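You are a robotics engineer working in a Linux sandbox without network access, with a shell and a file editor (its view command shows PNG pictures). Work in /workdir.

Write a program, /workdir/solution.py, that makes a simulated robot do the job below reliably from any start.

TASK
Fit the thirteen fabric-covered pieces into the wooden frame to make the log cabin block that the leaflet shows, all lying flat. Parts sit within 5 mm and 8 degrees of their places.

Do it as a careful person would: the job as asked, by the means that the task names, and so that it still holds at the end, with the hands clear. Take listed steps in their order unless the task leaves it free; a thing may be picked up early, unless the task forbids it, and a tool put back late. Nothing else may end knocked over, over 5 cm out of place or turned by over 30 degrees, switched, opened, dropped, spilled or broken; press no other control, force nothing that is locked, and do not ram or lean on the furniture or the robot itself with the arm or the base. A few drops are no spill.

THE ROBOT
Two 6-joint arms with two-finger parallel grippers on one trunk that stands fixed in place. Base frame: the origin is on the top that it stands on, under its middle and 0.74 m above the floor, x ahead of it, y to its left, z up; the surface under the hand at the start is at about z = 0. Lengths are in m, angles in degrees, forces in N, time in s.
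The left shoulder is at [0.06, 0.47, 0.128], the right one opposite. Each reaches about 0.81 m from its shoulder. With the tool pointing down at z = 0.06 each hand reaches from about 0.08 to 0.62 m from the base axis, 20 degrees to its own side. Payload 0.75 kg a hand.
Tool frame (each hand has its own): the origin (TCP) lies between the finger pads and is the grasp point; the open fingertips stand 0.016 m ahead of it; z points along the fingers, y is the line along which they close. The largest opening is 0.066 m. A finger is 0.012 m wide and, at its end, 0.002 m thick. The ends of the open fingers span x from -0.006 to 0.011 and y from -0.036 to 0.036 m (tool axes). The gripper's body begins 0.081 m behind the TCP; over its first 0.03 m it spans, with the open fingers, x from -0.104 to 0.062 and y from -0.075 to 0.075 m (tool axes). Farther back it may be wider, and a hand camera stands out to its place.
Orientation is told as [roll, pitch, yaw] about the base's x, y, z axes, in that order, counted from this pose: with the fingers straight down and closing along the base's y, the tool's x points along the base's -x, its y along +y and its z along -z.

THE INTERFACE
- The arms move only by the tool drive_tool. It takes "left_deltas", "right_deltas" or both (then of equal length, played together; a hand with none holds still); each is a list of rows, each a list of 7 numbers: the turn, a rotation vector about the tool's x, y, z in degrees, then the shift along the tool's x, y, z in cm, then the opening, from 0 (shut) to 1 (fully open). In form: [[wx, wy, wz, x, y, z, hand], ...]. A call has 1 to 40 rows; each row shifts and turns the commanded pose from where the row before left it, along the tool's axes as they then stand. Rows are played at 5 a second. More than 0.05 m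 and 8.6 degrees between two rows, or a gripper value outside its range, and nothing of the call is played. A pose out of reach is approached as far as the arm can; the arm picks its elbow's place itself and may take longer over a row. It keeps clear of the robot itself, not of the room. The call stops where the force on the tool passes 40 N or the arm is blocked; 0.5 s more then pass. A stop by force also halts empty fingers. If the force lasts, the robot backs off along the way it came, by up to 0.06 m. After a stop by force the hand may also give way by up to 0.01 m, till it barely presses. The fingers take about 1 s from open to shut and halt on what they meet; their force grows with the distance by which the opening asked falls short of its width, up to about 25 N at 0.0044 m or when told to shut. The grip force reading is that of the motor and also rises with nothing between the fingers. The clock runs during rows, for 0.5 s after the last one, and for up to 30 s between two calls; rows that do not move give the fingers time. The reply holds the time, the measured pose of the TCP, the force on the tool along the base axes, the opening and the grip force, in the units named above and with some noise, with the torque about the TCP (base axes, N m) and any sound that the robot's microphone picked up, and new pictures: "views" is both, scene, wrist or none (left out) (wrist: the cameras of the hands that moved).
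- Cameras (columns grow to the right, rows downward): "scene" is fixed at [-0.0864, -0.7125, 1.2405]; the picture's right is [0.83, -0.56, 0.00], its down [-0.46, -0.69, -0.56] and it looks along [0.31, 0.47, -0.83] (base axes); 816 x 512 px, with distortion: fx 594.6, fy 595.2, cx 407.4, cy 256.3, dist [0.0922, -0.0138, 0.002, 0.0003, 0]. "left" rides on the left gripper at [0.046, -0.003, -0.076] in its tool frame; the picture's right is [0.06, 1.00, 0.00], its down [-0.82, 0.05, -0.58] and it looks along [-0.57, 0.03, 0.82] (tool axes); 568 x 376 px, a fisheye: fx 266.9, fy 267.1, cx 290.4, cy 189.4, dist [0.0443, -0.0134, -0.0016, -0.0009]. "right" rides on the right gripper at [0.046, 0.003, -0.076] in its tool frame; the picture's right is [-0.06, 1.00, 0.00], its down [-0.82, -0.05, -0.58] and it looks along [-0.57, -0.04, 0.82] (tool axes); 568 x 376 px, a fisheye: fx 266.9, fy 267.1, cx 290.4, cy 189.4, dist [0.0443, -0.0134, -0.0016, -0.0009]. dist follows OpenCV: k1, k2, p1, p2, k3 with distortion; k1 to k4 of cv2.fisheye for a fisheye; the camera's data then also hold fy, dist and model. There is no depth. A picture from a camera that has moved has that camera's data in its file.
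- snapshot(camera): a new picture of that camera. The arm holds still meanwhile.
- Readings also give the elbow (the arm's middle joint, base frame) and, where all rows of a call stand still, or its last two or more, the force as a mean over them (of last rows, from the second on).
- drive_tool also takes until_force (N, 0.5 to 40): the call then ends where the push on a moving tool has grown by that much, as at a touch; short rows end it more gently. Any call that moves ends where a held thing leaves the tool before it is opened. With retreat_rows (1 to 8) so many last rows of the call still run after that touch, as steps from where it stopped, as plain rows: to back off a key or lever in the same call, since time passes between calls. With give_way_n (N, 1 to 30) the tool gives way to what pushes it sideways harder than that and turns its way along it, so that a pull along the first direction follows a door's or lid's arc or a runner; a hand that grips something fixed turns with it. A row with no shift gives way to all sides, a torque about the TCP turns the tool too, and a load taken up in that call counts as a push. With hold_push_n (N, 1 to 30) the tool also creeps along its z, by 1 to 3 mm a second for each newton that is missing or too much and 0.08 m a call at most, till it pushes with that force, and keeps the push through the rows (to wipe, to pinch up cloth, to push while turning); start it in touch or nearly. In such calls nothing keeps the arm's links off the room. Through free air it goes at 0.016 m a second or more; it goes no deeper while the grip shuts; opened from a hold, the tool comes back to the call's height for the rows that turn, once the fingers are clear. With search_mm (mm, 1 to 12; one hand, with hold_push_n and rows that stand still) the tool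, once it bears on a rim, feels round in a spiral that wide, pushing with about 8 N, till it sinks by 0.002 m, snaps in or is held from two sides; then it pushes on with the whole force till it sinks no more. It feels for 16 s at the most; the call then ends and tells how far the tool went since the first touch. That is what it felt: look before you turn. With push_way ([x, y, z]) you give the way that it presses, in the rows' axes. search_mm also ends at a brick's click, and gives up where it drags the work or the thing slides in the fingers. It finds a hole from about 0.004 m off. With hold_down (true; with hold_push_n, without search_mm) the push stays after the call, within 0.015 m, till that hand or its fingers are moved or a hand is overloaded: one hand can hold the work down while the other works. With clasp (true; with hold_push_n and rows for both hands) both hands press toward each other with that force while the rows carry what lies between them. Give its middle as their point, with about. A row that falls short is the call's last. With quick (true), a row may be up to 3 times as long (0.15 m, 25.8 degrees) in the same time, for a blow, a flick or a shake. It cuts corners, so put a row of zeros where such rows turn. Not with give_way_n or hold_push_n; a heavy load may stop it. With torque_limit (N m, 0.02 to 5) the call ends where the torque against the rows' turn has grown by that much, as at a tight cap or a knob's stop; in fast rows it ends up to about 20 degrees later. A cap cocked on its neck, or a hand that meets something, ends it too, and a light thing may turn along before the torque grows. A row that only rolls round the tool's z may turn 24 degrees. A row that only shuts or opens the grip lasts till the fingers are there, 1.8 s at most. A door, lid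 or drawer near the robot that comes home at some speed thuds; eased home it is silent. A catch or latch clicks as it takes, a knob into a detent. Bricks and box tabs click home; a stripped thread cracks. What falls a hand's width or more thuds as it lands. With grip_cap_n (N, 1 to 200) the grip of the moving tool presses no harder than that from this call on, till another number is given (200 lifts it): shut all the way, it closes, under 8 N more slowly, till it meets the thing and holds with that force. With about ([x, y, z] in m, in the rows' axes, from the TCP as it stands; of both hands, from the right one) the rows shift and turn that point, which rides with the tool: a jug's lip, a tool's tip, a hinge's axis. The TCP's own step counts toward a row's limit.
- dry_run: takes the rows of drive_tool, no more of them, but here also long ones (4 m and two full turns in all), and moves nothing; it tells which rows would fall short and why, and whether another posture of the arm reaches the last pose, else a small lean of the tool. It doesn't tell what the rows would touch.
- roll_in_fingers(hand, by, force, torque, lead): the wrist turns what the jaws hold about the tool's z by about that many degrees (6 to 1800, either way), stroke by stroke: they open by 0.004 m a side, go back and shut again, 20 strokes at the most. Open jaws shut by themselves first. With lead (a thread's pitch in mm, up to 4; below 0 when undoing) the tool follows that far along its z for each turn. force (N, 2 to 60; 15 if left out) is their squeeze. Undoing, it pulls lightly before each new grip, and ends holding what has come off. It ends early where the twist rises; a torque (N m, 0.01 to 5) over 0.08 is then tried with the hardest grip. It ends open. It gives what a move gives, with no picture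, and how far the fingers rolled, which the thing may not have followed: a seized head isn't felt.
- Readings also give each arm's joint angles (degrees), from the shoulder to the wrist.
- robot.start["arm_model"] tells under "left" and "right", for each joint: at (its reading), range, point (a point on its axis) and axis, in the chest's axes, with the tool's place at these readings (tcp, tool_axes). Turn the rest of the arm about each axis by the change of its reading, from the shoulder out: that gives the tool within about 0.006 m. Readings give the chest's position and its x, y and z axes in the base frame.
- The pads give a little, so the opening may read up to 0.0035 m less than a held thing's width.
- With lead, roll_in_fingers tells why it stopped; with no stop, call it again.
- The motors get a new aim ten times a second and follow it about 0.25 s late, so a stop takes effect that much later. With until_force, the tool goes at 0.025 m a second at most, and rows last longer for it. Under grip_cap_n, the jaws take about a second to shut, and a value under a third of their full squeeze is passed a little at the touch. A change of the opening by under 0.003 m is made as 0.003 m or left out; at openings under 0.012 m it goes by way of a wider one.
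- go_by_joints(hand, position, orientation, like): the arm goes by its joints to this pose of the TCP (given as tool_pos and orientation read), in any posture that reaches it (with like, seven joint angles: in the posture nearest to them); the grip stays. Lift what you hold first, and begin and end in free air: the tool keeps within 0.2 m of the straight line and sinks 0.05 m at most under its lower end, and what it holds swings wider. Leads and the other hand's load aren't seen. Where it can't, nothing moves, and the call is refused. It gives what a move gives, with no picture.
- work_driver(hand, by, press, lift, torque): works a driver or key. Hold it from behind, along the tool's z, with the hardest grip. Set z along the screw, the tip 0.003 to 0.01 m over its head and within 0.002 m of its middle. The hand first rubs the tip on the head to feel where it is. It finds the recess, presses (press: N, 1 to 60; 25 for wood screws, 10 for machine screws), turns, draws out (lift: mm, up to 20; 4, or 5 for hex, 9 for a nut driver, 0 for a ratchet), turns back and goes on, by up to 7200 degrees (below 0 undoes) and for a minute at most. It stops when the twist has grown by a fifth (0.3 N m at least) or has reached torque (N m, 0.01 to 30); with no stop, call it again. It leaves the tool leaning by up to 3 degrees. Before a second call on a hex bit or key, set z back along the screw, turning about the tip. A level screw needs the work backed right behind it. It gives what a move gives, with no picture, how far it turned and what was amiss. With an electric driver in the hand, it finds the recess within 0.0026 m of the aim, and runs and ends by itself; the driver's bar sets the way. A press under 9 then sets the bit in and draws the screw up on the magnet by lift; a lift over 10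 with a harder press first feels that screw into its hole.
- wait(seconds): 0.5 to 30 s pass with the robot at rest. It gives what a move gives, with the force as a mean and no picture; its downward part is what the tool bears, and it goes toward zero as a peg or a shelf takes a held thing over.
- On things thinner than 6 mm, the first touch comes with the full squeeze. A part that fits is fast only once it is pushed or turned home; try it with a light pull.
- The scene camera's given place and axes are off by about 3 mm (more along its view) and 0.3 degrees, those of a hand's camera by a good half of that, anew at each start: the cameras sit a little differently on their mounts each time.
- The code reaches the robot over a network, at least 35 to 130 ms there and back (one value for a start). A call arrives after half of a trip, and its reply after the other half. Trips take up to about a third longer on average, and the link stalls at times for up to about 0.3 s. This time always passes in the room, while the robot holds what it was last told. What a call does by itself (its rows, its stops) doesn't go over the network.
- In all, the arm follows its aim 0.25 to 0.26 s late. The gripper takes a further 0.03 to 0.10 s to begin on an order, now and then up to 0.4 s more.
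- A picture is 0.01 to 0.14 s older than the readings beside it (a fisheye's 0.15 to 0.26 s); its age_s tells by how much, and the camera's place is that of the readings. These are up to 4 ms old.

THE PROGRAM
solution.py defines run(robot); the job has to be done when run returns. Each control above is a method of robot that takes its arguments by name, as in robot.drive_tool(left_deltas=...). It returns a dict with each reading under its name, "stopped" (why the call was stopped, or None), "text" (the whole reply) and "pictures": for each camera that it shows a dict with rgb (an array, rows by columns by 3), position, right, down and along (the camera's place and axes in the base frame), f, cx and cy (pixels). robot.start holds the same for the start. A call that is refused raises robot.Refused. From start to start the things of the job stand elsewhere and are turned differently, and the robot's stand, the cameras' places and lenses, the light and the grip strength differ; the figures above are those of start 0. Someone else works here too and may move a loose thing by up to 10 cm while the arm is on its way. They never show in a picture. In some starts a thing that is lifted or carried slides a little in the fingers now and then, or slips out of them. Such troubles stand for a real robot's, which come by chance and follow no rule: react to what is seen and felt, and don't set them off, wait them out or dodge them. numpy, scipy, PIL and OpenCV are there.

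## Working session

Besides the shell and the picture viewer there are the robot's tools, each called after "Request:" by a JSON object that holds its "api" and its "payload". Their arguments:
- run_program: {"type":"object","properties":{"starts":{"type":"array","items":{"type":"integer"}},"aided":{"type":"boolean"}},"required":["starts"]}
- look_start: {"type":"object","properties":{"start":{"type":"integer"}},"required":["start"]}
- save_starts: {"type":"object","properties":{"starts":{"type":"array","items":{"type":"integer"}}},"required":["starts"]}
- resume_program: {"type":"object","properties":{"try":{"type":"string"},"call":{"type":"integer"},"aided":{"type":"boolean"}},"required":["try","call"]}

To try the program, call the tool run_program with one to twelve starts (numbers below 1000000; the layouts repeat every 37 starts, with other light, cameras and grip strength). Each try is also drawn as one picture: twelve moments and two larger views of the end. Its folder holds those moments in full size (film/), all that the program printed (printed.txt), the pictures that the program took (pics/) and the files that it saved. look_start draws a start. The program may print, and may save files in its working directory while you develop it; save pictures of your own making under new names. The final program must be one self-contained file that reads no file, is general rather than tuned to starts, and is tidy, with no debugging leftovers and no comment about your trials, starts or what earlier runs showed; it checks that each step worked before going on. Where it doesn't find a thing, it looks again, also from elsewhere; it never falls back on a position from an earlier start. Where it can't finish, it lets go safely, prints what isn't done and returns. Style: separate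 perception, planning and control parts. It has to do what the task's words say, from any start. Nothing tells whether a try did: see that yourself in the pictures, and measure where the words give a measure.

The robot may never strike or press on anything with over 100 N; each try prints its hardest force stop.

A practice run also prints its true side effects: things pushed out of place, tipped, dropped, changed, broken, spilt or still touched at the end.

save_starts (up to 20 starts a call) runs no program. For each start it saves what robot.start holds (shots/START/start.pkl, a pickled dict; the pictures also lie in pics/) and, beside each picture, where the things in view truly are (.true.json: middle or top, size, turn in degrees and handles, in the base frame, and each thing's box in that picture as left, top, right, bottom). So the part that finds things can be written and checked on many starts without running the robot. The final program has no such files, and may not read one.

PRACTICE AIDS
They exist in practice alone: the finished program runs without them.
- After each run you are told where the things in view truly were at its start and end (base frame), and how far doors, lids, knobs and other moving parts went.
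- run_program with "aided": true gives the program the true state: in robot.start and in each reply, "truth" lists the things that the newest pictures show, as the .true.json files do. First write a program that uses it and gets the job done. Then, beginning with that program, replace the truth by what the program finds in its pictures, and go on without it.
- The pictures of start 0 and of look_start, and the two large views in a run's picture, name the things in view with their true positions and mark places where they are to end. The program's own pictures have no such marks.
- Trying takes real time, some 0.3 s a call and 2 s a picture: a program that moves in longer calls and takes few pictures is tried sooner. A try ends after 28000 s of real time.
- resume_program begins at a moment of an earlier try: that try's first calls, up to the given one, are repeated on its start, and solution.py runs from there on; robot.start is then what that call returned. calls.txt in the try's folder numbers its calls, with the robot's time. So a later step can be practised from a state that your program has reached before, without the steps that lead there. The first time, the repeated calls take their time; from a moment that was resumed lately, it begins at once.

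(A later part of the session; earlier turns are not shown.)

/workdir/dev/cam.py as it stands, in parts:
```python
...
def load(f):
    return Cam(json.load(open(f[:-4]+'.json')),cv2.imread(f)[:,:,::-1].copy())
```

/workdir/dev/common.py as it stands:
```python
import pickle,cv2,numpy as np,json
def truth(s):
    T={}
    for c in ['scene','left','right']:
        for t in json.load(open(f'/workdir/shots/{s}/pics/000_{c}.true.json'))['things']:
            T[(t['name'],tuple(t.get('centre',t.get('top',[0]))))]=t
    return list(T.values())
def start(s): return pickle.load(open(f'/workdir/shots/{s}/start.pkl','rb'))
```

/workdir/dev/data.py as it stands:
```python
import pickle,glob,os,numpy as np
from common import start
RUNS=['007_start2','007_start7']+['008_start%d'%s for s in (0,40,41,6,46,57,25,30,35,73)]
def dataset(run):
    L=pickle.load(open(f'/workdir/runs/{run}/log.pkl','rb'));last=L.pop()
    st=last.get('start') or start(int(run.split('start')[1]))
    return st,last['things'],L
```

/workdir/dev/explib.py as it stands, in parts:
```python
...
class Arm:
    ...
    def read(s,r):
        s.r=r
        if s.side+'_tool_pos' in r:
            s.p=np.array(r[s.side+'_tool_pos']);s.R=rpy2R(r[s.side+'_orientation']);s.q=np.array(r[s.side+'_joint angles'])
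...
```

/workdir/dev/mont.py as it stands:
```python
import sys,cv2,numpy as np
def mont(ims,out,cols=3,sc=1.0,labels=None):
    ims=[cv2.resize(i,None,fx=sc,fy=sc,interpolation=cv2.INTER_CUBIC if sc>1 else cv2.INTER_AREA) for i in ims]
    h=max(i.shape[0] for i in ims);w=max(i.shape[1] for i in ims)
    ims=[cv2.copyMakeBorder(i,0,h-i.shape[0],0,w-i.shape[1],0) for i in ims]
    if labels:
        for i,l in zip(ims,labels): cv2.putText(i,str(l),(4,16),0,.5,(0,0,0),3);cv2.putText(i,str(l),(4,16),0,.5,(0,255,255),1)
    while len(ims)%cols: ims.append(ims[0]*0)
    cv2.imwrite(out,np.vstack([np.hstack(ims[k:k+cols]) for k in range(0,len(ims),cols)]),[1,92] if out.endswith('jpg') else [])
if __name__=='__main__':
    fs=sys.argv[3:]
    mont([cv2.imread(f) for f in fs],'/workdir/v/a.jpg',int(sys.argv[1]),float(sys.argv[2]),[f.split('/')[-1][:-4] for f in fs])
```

View /workdir/v/a.jpg

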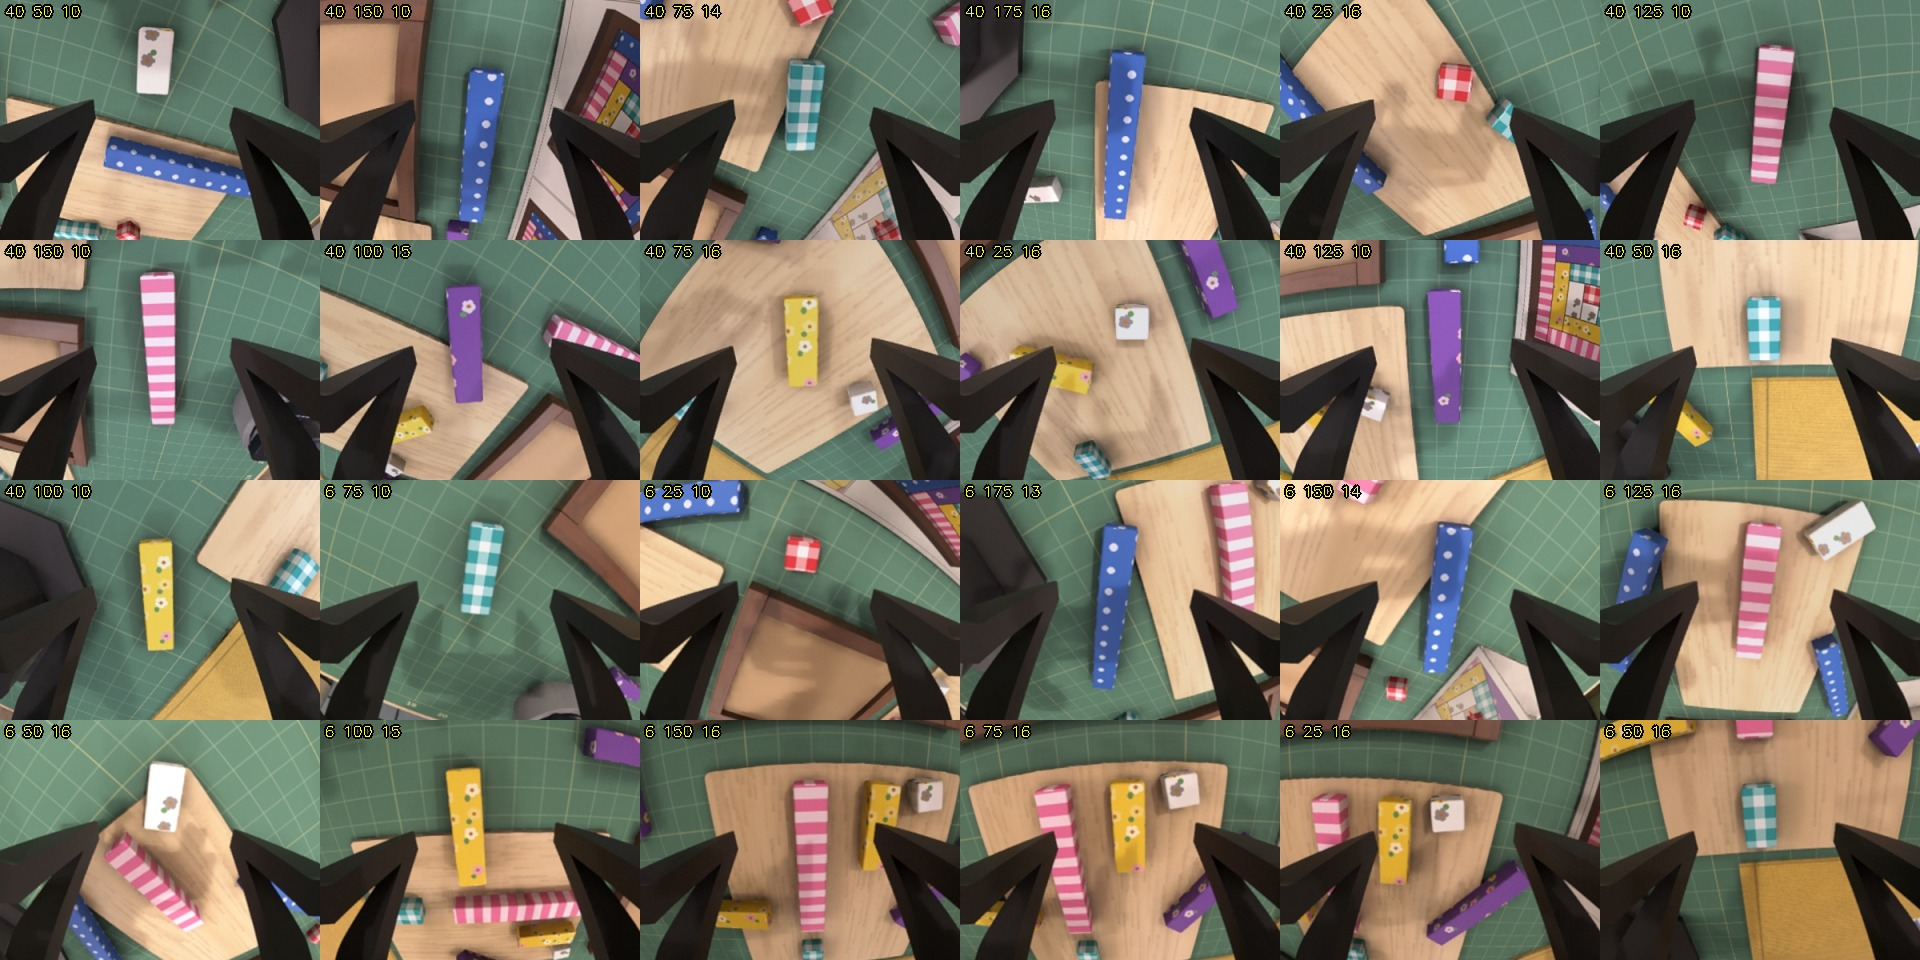

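```bash
mkdir -p /workdir/src; cd /workdir/src; cat > a_geom.py <<'E'
"""Fits the thirteen pieces of a log cabin block into their frame.

All poses are 4x4 matrices in the axes of the cutting mat's printed grid. The
hand cameras locate themselves on that grid, which corrects the arms' readings.
"""
import itertools
from dataclasses import dataclass

import cv2
import numpy as np
from scipy.spatial import cKDTree
from scipy.spatial.transform import Rotation

MM = 0.001
DEG = np.pi / 180
X, Y, Z = np.eye(3)

GRID_PITCH = 25.4 * MM
GRID_HEIGHT = 0.6 * MM
CELL = 25 * MM
PIECE_HEIGHT = 20 * MM
BOARD_HEIGHT = 6 * MM
FRAME_OUTER = 211 * MM
FRAME_INNER = 176 * MM
FRAME_HEIGHT = 20 * MM
FRAME_FLOOR = 10 * MM
FINGERTIP = 16 * MM
FULL_OPENING = 66 * MM


# ---------------------------------------------------------------------------
# Geometry
# ---------------------------------------------------------------------------

def turn(vector):
    return cv2.Rodrigues(np.asarray(vector, float))[0]


def turn_vector(matrix):
    return Rotation.from_matrix(matrix).as_rotvec()


def pose(position=(0, 0, 0), axes=np.eye(3)):
    result = np.eye(4)
    result[:3, :3] = axes
    result[:3, 3] = position
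    return result


def inverse(a):
    return pose(-a[:3, :3].T @ a[:3, 3], a[:3, :3].T)


def transform(a, points):
    return np.asarray(points) @ a[:3, :3].T + a[:3, 3]


def difference(a, b):
    """The shift and the turn, along the common axes, that take pose b to pose a."""
    return np.r_[a[:3, 3] - b[:3, 3], turn_vector(a[:3, :3] @ b[:3, :3].T)]


def nudged(a, step):
    return pose(a[:3, 3] + step[:3], turn(step[3:]) @ a[:3, :3])


def shifted(a, shift):
    return pose(a[:3, 3] + shift, a[:3, :3])


def at_height(a, height):
    return shifted(a, Z * (height - a[2, 3]))


def flat_pose(x, y, z, yaw):
    return pose((x, y, z), turn(Z * yaw))


def yaw_of(a):
    return np.arctan2(a[1, 0], a[0, 0])


def tilt_of(a):
    return np.arccos(min(1.0, abs(a[2, 2])))


def wrapped(value, period=2 * np.pi):
    return (value + period / 2) % period - period / 2


def unit(vectors):
    return vectors / (np.linalg.norm(vectors, axis=-1, keepdims=True) + 1e-12)


E
cat > b_cam.py <<'E'
# ---------------------------------------------------------------------------
# Perception: cameras and the mat's grid
# ---------------------------------------------------------------------------

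class View:
    """A hand camera's fisheye picture and the pose it was taken from."""

    def __init__(self, picture):
        axes = np.column_stack([picture["right"], picture["down"], picture["along"]])
        self.pose = pose(picture["position"], Rotation.from_matrix(axes).as_matrix())
        self.focal = np.array([picture["f"], picture["fy"]])
        self.centre = np.array([picture["cx"], picture["cy"]])
        self.lens = np.r_[np.asarray(picture["dist"])[::-1], 1.0]
        self.rgb = np.ascontiguousarray(picture["rgb"], np.uint8)

    def project(self, points):
        local = (np.asarray(points) - self.pose[:3, 3]) @ self.pose[:3, :3]
        radius = np.hypot(local[..., 0], local[..., 1]) + 1e-12
        angle = np.minimum(np.arctan2(radius, local[..., 2]), 1.5)
        scale = angle * np.polyval(self.lens, angle ** 2) / radius
        return local[..., :2] * scale[..., None] * self.focal + self.centre

    def rays(self, pixels):
        plane = (np.asarray(pixels, float) - self.centre) / self.focal
        radius = np.linalg.norm(plane, axis=-1, keepdims=True) + 1e-12
        angle = radius
        for _ in range(6):
            angle = radius / np.polyval(self.lens, angle ** 2)
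        local = np.concatenate([plane * np.sin(angle) / radius, np.cos(angle)], -1)
        return local @ self.pose[:3, :3].T

    def shows(self, pixels):
        height, width = self.rgb.shape[:2]
        inside = ((pixels > 2) & (pixels < (width - 3, height - 3))).all(-1)
        return inside & (np.linalg.norm((pixels - self.centre) / self.focal, axis=-1) < 1.08)


def sample(image, pixels):
    pixels = pixels.astype(np.float32)
    return cv2.remap(image, pixels[..., 0], pixels[..., 1], cv2.INTER_LINEAR, borderMode=cv2.BORDER_REPLICATE)


def mat_mask(rgb):
    red, green, blue = np.moveaxis(cv2.medianBlur(rgb, 7) + np.float32(4), -1, 0)
    mat = (green > 1.12 * red) & (green > 1.04 * blue) & (green > 40)
    return cv2.erode(mat.astype(np.uint8), np.ones((5, 5), np.uint8)) > 0


def grid_line_points(rgb):
    """Pixels on the mat's printed lines, and each line's direction there."""
    light = cv2.GaussianBlur(np.log(rgb[..., :2].sum(-1, np.float32) + 8), (0, 0), 1.2)
    gx, gy = (cv2.Sobel(light, cv2.CV_32F, *order) / 8 for order in ((1, 0), (0, 1)))
    xx, yy, xy = (cv2.Sobel(light, cv2.CV_32F, *order) / 4 for order in ((2, 0), (0, 2), (1, 1)))
    spread = np.hypot((xx - yy) / 2, xy)
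    across, along = (xx + yy) / 2 - spread, (xx + yy) / 2 + spread
    angle = 0.5 * np.arctan2(-2 * xy, yy - xx)
    normal = np.dstack([np.cos(angle), np.sin(angle)])
    crest = -normal * ((gx * normal[..., 0] + gy * normal[..., 1]) / np.minimum(across, -1e-6))[..., None]
    ridge = mat_mask(rgb) & (across < -0.004) & (np.abs(along) < -0.4 * across) & (np.abs(crest).max(-1) <= 0.5)
    ridge[:4] = ridge[-4:] = ridge[:, :4] = ridge[:, -4:] = False
    pixels = np.argwhere(ridge)[:, ::-1] + crest[ridge]
    if len(pixels) < 100:
        return pixels[:0], pixels[:0]
    weight = (ridge * -across).astype(np.float32)
    cos, sin = (cv2.GaussianBlur(weight * f(2 * angle), (0, 0), 2)[ridge] for f in (np.cos, np.sin))
    angle = 0.5 * np.arctan2(sin, cos)
    way = np.c_[-np.sin(angle), np.cos(angle)]
    tree = cKDTree(pixels)
    straight, ends = np.ones(len(pixels), bool), []
    for reach in (6, -6):
        miss, other = tree.query(pixels + reach * way)
        straight &= (miss < 1.2) & (np.abs((way[other] * way).sum(1)) > 0.95)
        ends.append(pixels[other])
    return pixels[straight], unit(ends[0] - ends[1])[straight]


def square_to_grid(planes):
    """The turn that lays the lines' viewing planes along x and y, and the axis that crosses each line."""
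    total = np.eye(3)
    for scale in (0.12, 0.08, 0.05, 0.035, 0.025, 0.02, 0.02):
        normals = planes @ total.T
        crossing = (np.abs(normals[:, 1]) > np.abs(normals[:, 0])).astype(int)
        way = np.eye(3)[1 - crossing]
        miss, slope = (normals * way).sum(1), np.cross(normals, way)
        weighted = slope.T / (1 + (miss / scale) ** 2) ** 2
        total = turn(-np.linalg.solve(weighted @ slope + 0.05 * np.eye(3), weighted @ miss)) @ total
    return total, crossing, np.abs(miss) < 0.12


def grid_phase(rays, crossing, height):
    """The tilt and the position at which the lines repeat most nearly at the grid's pitch."""
    thin = slice(None, None, max(1, len(rays) // 300))
    rays, crossing = rays[thin], crossing[thin]
    heights = height + np.arange(-20, 20, 2) * MM
    best = (-1, None, None)
    for tilt in itertools.product(np.arange(-1.6, 1.7, 0.8) * DEG, repeat=2):
        tilted = turn(np.r_[tilt, 0])
        turned = rays @ tilted.T
        slope = turned[np.arange(len(rays)), crossing] / -turned[:, 2]
        waves = np.exp(2j * np.pi / GRID_PITCH * np.outer(heights, slope)) @ np.eye(2)[crossing]
        strength = np.abs(waves).sum(1)
        k = strength.argmax()
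        if strength[k] > best[0]:
            best = strength[k], tilted, np.r_[-np.angle(waves[k]) / (2 * np.pi) * GRID_PITCH, heights[k]]
    return best[1:]


def locate_on_grid(view):
    """The camera's pose and its covariance, in the grid cell nearest to view.pose; None if the grid is unclear."""
    pixels, way = grid_line_points(view.rgb)
    rays = view.rays(pixels)
    steep = rays[:, 2] < -0.45
    if steep.sum() < 100:
        return None
    rays = rays[steep]
    total, crossing, fits = square_to_grid(unit(np.cross(rays, view.rays(pixels + way / 2)[steep])))
    rays, crossing = rays[fits], crossing[fits]
    if len(rays) < 100:
        return None
    tilt, place = grid_phase(rays @ total.T, crossing, view.pose[2, 3])
    total, index = tilt @ total, np.arange(len(rays))
    for scale in (3, 2, 1.2, 0.8, 0.6, 0.5, 0.5, 0.5):
        turned = rays @ total.T
        reach = -place[2] / turned[:, 2:]
        line = np.round((place + turned * reach)[index, crossing] / GRID_PITCH) * GRID_PITCH
        planes = unit(np.eye(3)[crossing] * place[2] + np.outer(line - place[crossing], Z))
        miss = (planes * turned).sum(1) * view.focal[0]
        slope = np.c_[planes / reach, np.cross(turned, planes)] * view.focal[0]
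        weighted = slope.T / (1 + (miss / scale) ** 2) ** 2
        information = weighted @ slope + 1e-3 * np.eye(6)
        step = -np.linalg.solve(information, weighted @ miss)
        place, total = place + step[:3], turn(step[3:]) @ total
    if np.mean(np.abs(miss) < 0.8) < 0.78:
        return None
    place[:2] = view.pose[:2, 3] + wrapped(place[:2] - view.pose[:2, 3], GRID_PITCH)
    return pose(place + Z * GRID_HEIGHT, total @ view.pose[:3, :3]), np.linalg.inv(information)


E
cat > e_model.py <<'E'
# ---------------------------------------------------------------------------
# Arm model: kinematics, and the difference between readings and truth
# ---------------------------------------------------------------------------

DOWN = np.diag([-1.0, 1.0, -1.0])


def tool_reading(reply, side):
    axes = Rotation.from_euler("xyz", reply[side + "_orientation"], degrees=True).as_matrix()
    return pose(reply[side + "_tool_pos"], axes @ DOWN)


class Kinematics:
    JOINTS = [0, 1, 3, 4, 5, 6]

    def __init__(self, start, side):
        model = start["arm_model"][side]
        chest = pose(start["chest position"], np.array(start["chest axes"]).T)
        self.sign = 1 if side == "left" else -1
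        self.rest = np.array(model["at"])[self.JOINTS] * DEG
        self.limits = np.array(model["range"])[self.JOINTS] * DEG
        self.points = transform(chest, model["point"])[self.JOINTS]
        self.axes = unit(np.array(model["axis"])[self.JOINTS] @ chest[:3, :3].T)
        tool = chest @ pose(model["tcp"], np.array(model["tool_axes"]).T)
        self.tool = pose(tool[:3, 3], Rotation.from_matrix(tool[:3, :3]).as_matrix())

    def chain(self, joints):
        """The tool's pose, and a point on and the direction of each joint's axis."""
        total, points, axes = np.eye(4), [], []
        for point, axis, angle in zip(self.points, self.axes, joints - self.rest):
            points.append(transform(total, point))
            axes.append(total[:3, :3] @ axis)
            turned = turn(axis * angle)
            total = total @ pose(point - turned @ point, turned)
        return total @ self.tool, np.array(points), np.array(axes)

    def forward(self, joints):
        return self.chain(joints)[0]

    def guess(self, tool):
        heading = np.arctan2(self.sign * (self.points[0, 1] - tool[1, 3]), tool[0, 3] - self.points[0, 0])
        roll = wrapped(heading + self.sign * (yaw_of(tool) - np.pi))
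        return np.array([heading, 0.3, 1.3, 0, 1.4, roll])

    def solve(self, tool, near=None):
        """Joint angles that put the tool there, or None."""
        joints = self.guess(tool) if near is None else np.array(near)
        for _ in range(25):
            reached, points, axes = self.chain(joints)
            miss = difference(tool, reached)
            if np.abs(miss).max() < 1e-6:
                return joints
            slope = np.c_[np.cross(axes, reached[:3, 3] - points), axes]
            joints += np.clip(np.linalg.solve(slope @ slope.T + 1e-7 * np.eye(6), slope @ miss), -0.4, 0.4)
        return None


class Calibration:
    """Kalman filter over joint offsets, the arm's place on the mat and the camera's seat on the hand."""

    PRIOR = np.r_[np.array([0.5, 0.25, 0.3, 2, 2, 2]) * DEG,
                  np.array([12, 12, 0.3]) * MM, np.full(3, 0.2 * DEG),
                  np.full(3, 1.5 * MM), np.full(3, 0.2 * DEG)]
    DRIFT = np.array([0.04, 0.04, 0.04, 0.12, 0.12, 0.06]) * DEG
    NOISE = np.r_[np.full(3, 0.15 * MM), np.full(3, 0.04 * DEG)]

    def __init__(self, kinematics, mount):
        self.kinematics, self.given_mount = kinematics, mount
        self.state = np.zeros(len(self.PRIOR))
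        self.covariance = np.diag(self.PRIOR ** 2)
        self.last_joints = None

    @property
    def base(self):
        foot = self.kinematics.points[0]
        return nudged(pose(foot), self.state[6:12]) @ pose(-foot)

    @property
    def mount(self):
        return nudged(self.given_mount, self.state[12:])

    def tool(self, joints):
        """Where the tool truly is at these joint readings."""
        return self.base @ self.kinematics.forward(joints + self.state[:6])

    def joints(self, tool, near=None):
        """The joint readings at which the tool is truly there, or None."""
        offsets = self.state[:6]
        joints = self.kinematics.solve(inverse(self.base) @ tool, None if near is None else near + offsets)
        return None if joints is None else joints - offsets

    def slope(self, joints):
        tool, points, axes = self.kinematics.chain(joints + self.state[:6])
        camera = (tool @ self.mount)[:3, 3]
        zero, eye = np.zeros((3, 3)), np.eye(3)
        lever = np.cross(eye, camera - points[0]).T
        return np.block([[np.cross(axes, camera - points).T, eye, lever, tool[:3, :3], zero],
                         [axes.T, zero, eye, zero, tool[:3, :3]]])

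    def update(self, joints, camera, covariance):
        """Takes in a measured camera pose; False if it contradicts what is known."""
        if self.last_joints is not None:
            travel = np.abs(joints - self.last_joints).max()
            self.covariance[:6, :6] += np.diag(self.DRIFT ** 2) * np.clip(travel / (20 * DEG), 0.3, 1)
        self.last_joints, before = joints, self.state
        for _ in range(3):
            slope = self.slope(joints)
            miss = difference(camera, self.tool(joints) @ self.mount) + slope @ (self.state - before)
            weight = np.linalg.inv(slope @ self.covariance @ slope.T + covariance + np.diag(self.NOISE ** 2))
            gain = self.covariance @ slope.T @ weight
            self.state = before + gain @ miss
        if miss @ weight @ miss > 150:
            self.state = before
            return False
        self.covariance = self.covariance - gain @ slope @ self.covariance
        return True


E
cat > /workdir/dev/build.py <<'E'
import glob
open('/workdir/dev/sol.py','w').write(''.join(open(f).read() for f in sorted(glob.glob('/workdir/src/[a-z]_*.py'))).rstrip()+'\n')
E
cd /workdir/dev; python3 build.py; cat > t1.py <<'E'
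from data import *; from sol import *
np.set_printoptions(suppress=True,linewidth=200,precision=2)
out={};E=[]
for run in RUNS:
    st,T,L=dataset(run);V=[]
    for side in('left','right'):
        K=Kinematics(st,side);C=Calibration(K,inverse(tool_reading(st,side))@View(st['pictures'][side]).pose)
        n=0
        for tag,r in [('start',st)]+[(e['tag'],e['r']) for e in L if e['side']==side]:
            if side not in r['pictures']: continue
            q=K.solve(tool_reading(r,side),np.array(r[side+'_joint angles'])[K.JOINTS]*DEG)
            v=View(r['pictures'][side]);v.pose=C.tool(q)@C.mount;g=locate_on_grid(v)
            if g is None: print(run,side,tag[0],'none')
            else:
                d=difference(g[0]@inverse(C.mount),C.tool(q))
                if n>2:E.append(d)
                if n in(1,2,3) and np.abs(d[:3]).max()>.004: print(run,n,d[:3]*1000)
                if not C.update(q,*g): print(run,side,'gate',d[:3]*1000,d[3:]/DEG)
                n+=1
            v.pose=C.tool(q)@C.mount;V.append(dict(tag=tag,side=side,view=v,tool=C.tool(q),read=tool_reading(r,side)))
        print(run,side,C.state[:6]/DEG,C.state[6:9]*1000,C.state[12:15]*1000,np.sqrt(np.diag(C.covariance))[12:15]*1000,(V[-n]['tool']-V[-n]['read'])[:3,3]*1000)
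    out[run]=(T,V)
E=np.array(E)*np.r_[[1000]*3,[57.3]*3];print(E.std(0),np.abs(E).max(0))
pickle.dump(out,open('/workdir/v/views.pkl','wb'))
E
python3 t1.py
```

```text
007_start2 left [ 0.08 -0.12 -0.07  0.6  -4.52  0.4 ] [-1.47 11.59  0.05] [ 1.86  1.13 -0.32] [0.18 0.22 0.52] [ 7.37 -0.08  1.  ]
007_start2 right [ 0.06 -0.24  0.12 -0.14 -0.34 -1.4 ] [-10.37   9.25  -0.02] [ 1.07  3.47 -0.65] [0.27 0.42 0.82] [-10.81  12.6    0.67]
007_start7 left [ 0.52 -0.06 -0.11 -1.48 -0.53 -1.52] [-11.88   9.41   0.05] [ 1.49  1.8  -1.  ] [0.17 0.24 0.53] [-9.7  11.15  0.73]
007_start7 right [ 0.76  0.11 -0.04 -3.16 -2.81 -2.36] [  6.8  -12.42   0.02] [-0.95  2.36 -1.11] [0.2  0.29 0.61] [14.69 -0.79 -0.66]
008_start0 left [ 0.07  0.31 -0.2  -0.45 -0.59 -0.12] [12.55  7.7   0.06] [ 1.74  0.62 -2.71] [0.19 0.26 0.57] [13.7   6.08  1.48]
008_start0 right [-0.06 -0.03  0.25  0.89 -0.36 -2.93] [-8.65  6.78 -0.01] [-2.83  0.27 -0.01] [0.22 0.33 0.63] [-8.32  8.71 -1.82]
008_start40 left [ 0.52 -0.02 -0.25 -0.77  2.36  2.17] [ -1.84 -12.55  -0.04] [-1.98 -0.49 -0.03] [0.21 0.25 0.51] [-3.52 -6.85 -0.9 ]
008_start40 right hover none
008_start40 right [-0.42 -0.09 -0.62  1.55 -1.56 -3.77] [-18.42   9.87  -0.02] [-1.66  2.37  0.13] [0.18 0.24 0.55] [-12.02  18.42   2.32]
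008_start41 left [-0.66  0.17  0.07  3.   -1.13 -0.32] [-12.85  11.8   -0.  ] [-0.33  0.49  0.11] [0.14 0.23 0.56] [-13.14   7.02   0.66]
008_start41 right [-0.43  0.42 -0.29  2.07 -0.97 -0.04] [11.92  6.12  0.04] [ 1.2  -2.66 -1.34] [0.21 0.28 0.62] [12.01  8.34  1.9 ]
008_start6 left [ 0.11 -0.68 -0.12 -0.18 -1.36  4.23] [ 8.9  10.29  0.04] [ 1.02  0.31 -0.97] [0.17 0.26 0.62] [12.31  9.82  2.31]
008_start6 right [ 0.1   0.43 -0.3  -0.51 -2.24 -0.61] [  6.41 -13.86  -0.11] [-1.38  1.66  1.55] [0.18 0.25 0.57] [12.72 -5.79 -1.97]
008_start46 left [-0.73  0.03  0.45  3.21 -0.15 -0.41] [ -7.62 -13.54  -0.01] [-1.72  2.94 -0.09] [0.22 0.29 0.59] [ -9.67 -12.33  -0.98]
008_start46 right [-0.73  0.12 -0.2   2.78 -0.61 -3.03] [-12.05   6.26  -0.05] [-2.73  0.97 -0.08] [0.17 0.26 0.6 ] [-10.15  12.04   1.11]
008_start57 left [ 0.47 -0.04  0.1  -1.66  1.06  1.31] [-5.71  7.46  0.03] [ 3.16  0.08 -1.03] [0.18 0.25 0.59] [-8.94 11.58 -0.86]
008_start57 right [ 0.63  0.19  0.04 -2.27 -0.75  0.94] [ 14.03 -15.     0.02] [ 3.4   1.15 -1.56] [0.21 0.31 0.68] [ 13.47 -14.37   1.02]
008_start25 left [ 0.51  0.05  0.17 -1.9  -0.51  0.93] [-11.81   9.5    0.02] [-1.68  1.17 -0.92] [0.17 0.24 0.58] [-8.34 11.87  0.63]
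008_start25 1 [4.95 0.7  1.28]
008_start25 right [-0.58 -0.11  0.15  2.24 -0.95  1.7 ] [12.85  9.2   0.12] [ 2.33 -1.08 -3.22] [0.19 0.29 0.61] [11.24 11.97  1.85]
008_start30 left [ 0.53  0.16 -0.34 -1.92 -1.   -0.85] [10.77  7.13 -0.07] [0.6  1.22 0.2 ] [0.15 0.23 0.52] [14.64  5.83 -0.84]
008_start30 right [-0.1  -0.15 -0.48  0.76  0.64 -2.03] [-9.58  6.68  0.05] [ 0.98 -1.02 -2.97] [0.19 0.28 0.69] [-10.89   5.27   4.13]
008_start35 left [ 0.33  0.03 -0.49 -1.2   0.42 -0.18] [-11.03   8.63  -0.02] [-0.46  2.18  0.01] [0.17 0.23 0.52] [-8.02 12.44  0.83]
008_start35 right [ 0.03  0.21 -0.05  0.81  1.26 -0.12] [-4.42  7.75 -0.01] [-0.11  1.71  0.15] [0.2  0.28 0.59] [-8.88  8.29  0.09]
008_start73 left [-0.22 -0.21 -0.12  1.13  1.82 -1.4 ] [ -4.12 -15.27  -0.1 ] [-0.55  1.21  0.33] [0.18 0.25 0.59] [ -7.47 -10.1    0.19]
008_start73 right [-0.31 -0.19 -0.44  1.04 -0.1  -0.78] [-11.87   7.6    0.03] [ 2.01 -0.41 -1.96] [0.32 0.4  0.72] [-12.49   8.34   3.5 ]
[1.05 1.18 0.92 0.22 0.17 0.08] [4.59 5.13 7.84 1.3  0.84 0.35]
```

```bash
cd /workdir/dev; cat > t2.py <<'E'
from data import *; from sol import *
from mont import mont
np.set_printoptions(suppress=True,linewidth=200,precision=2)
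D=pickle.load(open('/workdir/v/views.pkl','rb'))
ims=[np.zeros((800,800,3),np.uint8) for _ in range(2)];rng=np.random.default_rng(0)
PP=[]
for run,(T,V) in D.items():
    for side in('left','right'):
        M=[]
        for e in V:
            if e['side']!=side: continue
            v=e['view'];m=mat_mask(v.rgb);f=np.log(cv2.GaussianBlur(v.rgb,(0,0),.7)+np.float32(4))
            uv=np.argwhere(m)[::7,::-1];k=v.rays(uv)[:,2]<-.6
            ref=np.median(f[m][::7][k],0);M.append(ref)
            if e['tag'][0]=='hover':
                g=(f-ref)[:200,170:400].reshape(-1,3);c=v.rgb[:200,170:400].reshape(-1,3);k=rng.choice(len(g),6000);PP.append(np.c_[g[k],c[k]])
        M=np.array(M);print(run,side,np.exp(M.mean(0)).round(),'sd chroma',np.std(M[:,[0,2]]-M[:,[1]],0),'lum',M[:,1].std().round(2),np.mean(M[:,[0,2]]-M[:,[1]],0))
P=np.vstack(PP);rng.shuffle(P)
a=P[:,0]-P[:,1];b=P[:,2]-P[:,1];l=P[:,:3].mean(1)
for im,(u,w) in zip(ims,[(a,b),(a,l)]):
    for t in np.arange(-1.5,2.1,.5):
        cv2.line(im,(int(300+t*220),0),(int(300+t*220),800),(60,60,60));cv2.line(im,(0,int(400-t*220)),(800,int(400-t*220)),(60,60,60));cv2.putText(im,str(t),(int(300+t*220),790),0,.4,(255,255,255));cv2.putText(im,str(t),(0,int(400-t*220)),0,.4,(255,255,255))
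    x=np.clip(300+u*220,0,799).astype(int);y=np.clip(400-w*220,0,799).astype(int);im[y,x]=P[:,[5,4,3]]
mont(ims,'/workdir/v/a.jpg',2,1)
E
python3 t2.py
```

```text
007_start2 left [ 99. 134. 115.] sd chroma [0.01 0.  ] lum 0.11 [-0.31 -0.15]
007_start2 right [ 99. 139. 117.] sd chroma [0.01 0.01] lum 0.06 [-0.34 -0.17]
007_start7 left [107. 145. 129.] sd chroma [0.01 0.  ] lum 0.12 [-0.3  -0.12]
007_start7 right [108. 144. 125.] sd chroma [0.01 0.01] lum 0.05 [-0.29 -0.14]
008_start0 left [140. 182. 163.] sd chroma [0.01 0.01] lum 0.11 [-0.26 -0.11]
008_start0 right [132. 179. 162.] sd chroma [0.01 0.  ] lum 0.05 [-0.31 -0.1 ]
008_start40 left [101. 131. 114.] sd chroma [0.01 0.01] lum 0.07 [-0.26 -0.14]
008_start40 right [ 93. 123. 109.] sd chroma [0.01 0.01] lum 0.08 [-0.28 -0.12]
008_start41 left [118. 151. 126.] sd chroma [0.01 0.  ] lum 0.07 [-0.25 -0.18]
008_start41 right [105. 139. 120.] sd chroma [0.01 0.  ] lum 0.05 [-0.28 -0.15]
008_start6 left [112. 143. 119.] sd chroma [0.01 0.  ] lum 0.1 [-0.25 -0.18]
008_start6 right [ 87. 109.  89.] sd chroma [0.01 0.01] lum 0.06 [-0.22 -0.2 ]
008_start46 left [135. 168. 137.] sd chroma [0. 0.] lum 0.05 [-0.21 -0.2 ]
008_start46 right [122. 157. 131.] sd chroma [0.01 0.01] lum 0.06 [-0.25 -0.18]
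008_start57 left [123. 158. 136.] sd chroma [0.01 0.01] lum 0.06 [-0.25 -0.15]
008_start57 right [ 94. 132. 117.] sd chroma [0.01 0.01] lum 0.06 [-0.34 -0.12]
008_start25 left [115. 144. 115.] sd chroma [0.01 0.01] lum 0.06 [-0.22 -0.23]
008_start25 right [104. 135. 109.] sd chroma [0.01 0.  ] lum 0.12 [-0.26 -0.21]
008_start30 left [132. 174. 151.] sd chroma [0.01 0.  ] lum 0.06 [-0.28 -0.14]
008_start30 right [116. 158. 137.] sd chroma [0.01 0.01] lum 0.08 [-0.3  -0.14]
008_start35 left [ 99. 134. 113.] sd chroma [0.01 0.  ] lum 0.05 [-0.3  -0.17]
008_start35 right [ 97. 127. 107.] sd chroma [0.01 0.01] lum 0.08 [-0.28 -0.18]
008_start73 left [126. 162. 140.] sd chroma [0.01 0.  ] lum 0.06 [-0.25 -0.15]
008_start73 right [118. 154. 130.] sd chroma [0.01 0.01] lum 0.06 [-0.26 -0.17]
```

View /workdir/v/a.jpg

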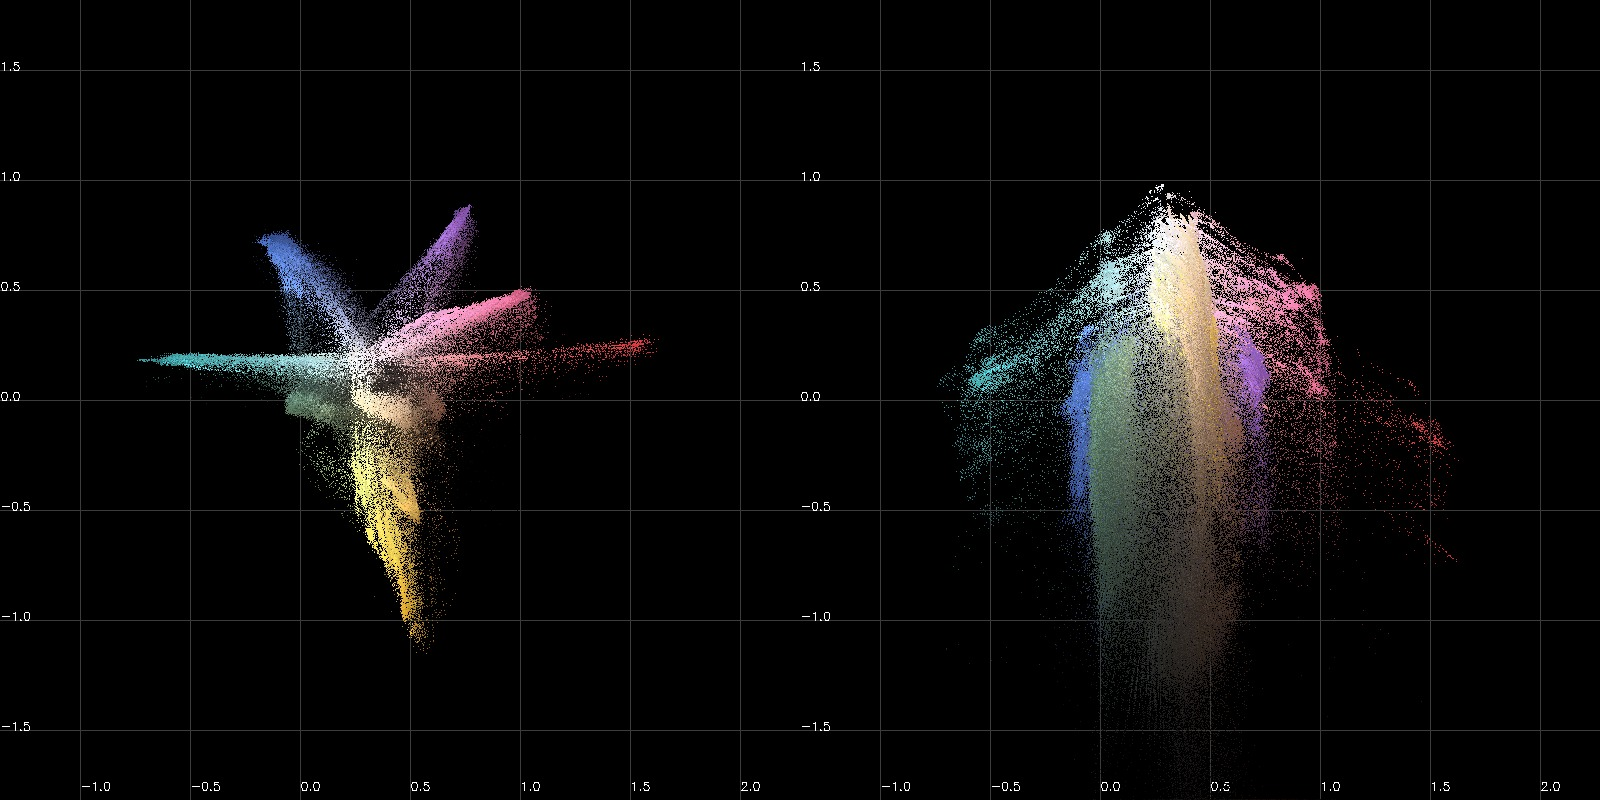

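```bash
cd /workdir/src; cat > c_colour.py <<'E'
# ---------------------------------------------------------------------------
# Perception: materials and outlines
# ---------------------------------------------------------------------------

# Hue and its tolerance in degrees, and the least saturation, in log chroma about white.
HUES = {"blue": (127, 20, 0.14), "purple": (57, 16, 0.16), "pink": (25, 12, 0.14), "red": (2, 10, 0.25),
        "teal": (179, 14, 0.10), "yellow": (-84, 17, 0.32), "wood": (-44, 24, 0.08), "mat": (-140, 26, 0.14)}
WHITE_OVER_MAT = np.array([0.29, 0.0, 0.18])


def ramp(value, zero, one):
    return np.clip((value - zero) / (one - zero), 0, 1).astype(np.float32)


def mat_colour(rgb):
    """The mat's log colour, which serves as the camera's white balance; None if too little of it shows."""
    mat = mat_mask(rgb)
    return np.median(np.log(rgb[mat] + 4.0), 0) if mat.sum() > 4000 else None


def material_maps(rgb, mat):
    """For each material, how much each pixel looks like it, from 0 to 1."""
    log = np.log(cv2.GaussianBlur(rgb.astype(np.float32), (0, 0), 0.7) + 4) - mat.astype(np.float32)
    light = log.mean(-1)
    red, green, blue = np.moveaxis(log - WHITE_OVER_MAT.astype(np.float32), -1, 0)
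    saturation, hue = np.hypot(red - green, blue - green), np.arctan2(blue - green, red - green) / DEG
    lit = ramp(light, -1.1, -0.7)
    maps = {name: lit * ramp(saturation, least, least + 0.14) * ramp(np.abs(wrapped(hue - aim, 360)), width + 4, width - 4)
            for name, (aim, width, least) in HUES.items()}
    maps["white"] = ramp(saturation, 0.15, 0.07) * ramp(light, -0.35, 0.05)
    maps["rail"] = (ramp(saturation, 0.14, 0.24) * ramp(saturation, 0.7, 0.55) * ramp(np.abs(hue + 27), 20, 12)
                    * ramp(light, 0.2, 0.0) * ramp(light, -1.3, -1.0))
    maps["wood"] *= 1 - maps["rail"]
    maps["dark"] = ramp(light, -0.6, -0.9) * ramp(saturation, 0.3, 0.2)
    return maps


E
cd ../dev; python3 build.py; cat > viz.py <<'E'
from sol import *
from mont import mont
import pickle
np.set_printoptions(suppress=True,linewidth=200,precision=2)
PAL=dict(blue=(255,80,0),purple=(200,0,140),pink=(200,120,255),red=(0,0,255),teal=(220,220,0),yellow=(0,230,255),wood=(110,150,180),mat=(40,90,40),white=(255,255,255),rail=(20,50,130),dark=(60,60,60))
def classes(m): return np.clip(sum(m[k][...,None]*np.array(c) for k,c in PAL.items()),0,255).astype(np.uint8)
def dots(im,uv,col,sc=1,r=1):
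    for p in uv: cv2.circle(im,tuple(np.round(((p+.5)*sc-.5)*8).astype(int).tolist()),int(r*8),col,-1,cv2.LINE_AA,3)
E
cat > t3.py <<'E'
from viz import *
D=pickle.load(open('/workdir/v/views.pkl','rb'));ims=[]
for run,side,k in [('008_start0','left',0),('008_start0','right',1),('008_start46','left',1),('008_start6','right',3),('008_start30','left',2),('008_start25','right',1)]:
    v=[e for e in D[run][1] if e['side']==side][k]['view']
    ims+=[v.rgb[...,::-1].copy(),classes(material_maps(v.rgb,mat_colour(v.rgb)))]
mont(ims,'/workdir/v/a.jpg',4,.85)
E
python3 t3.py
```

```text
(no output)
```

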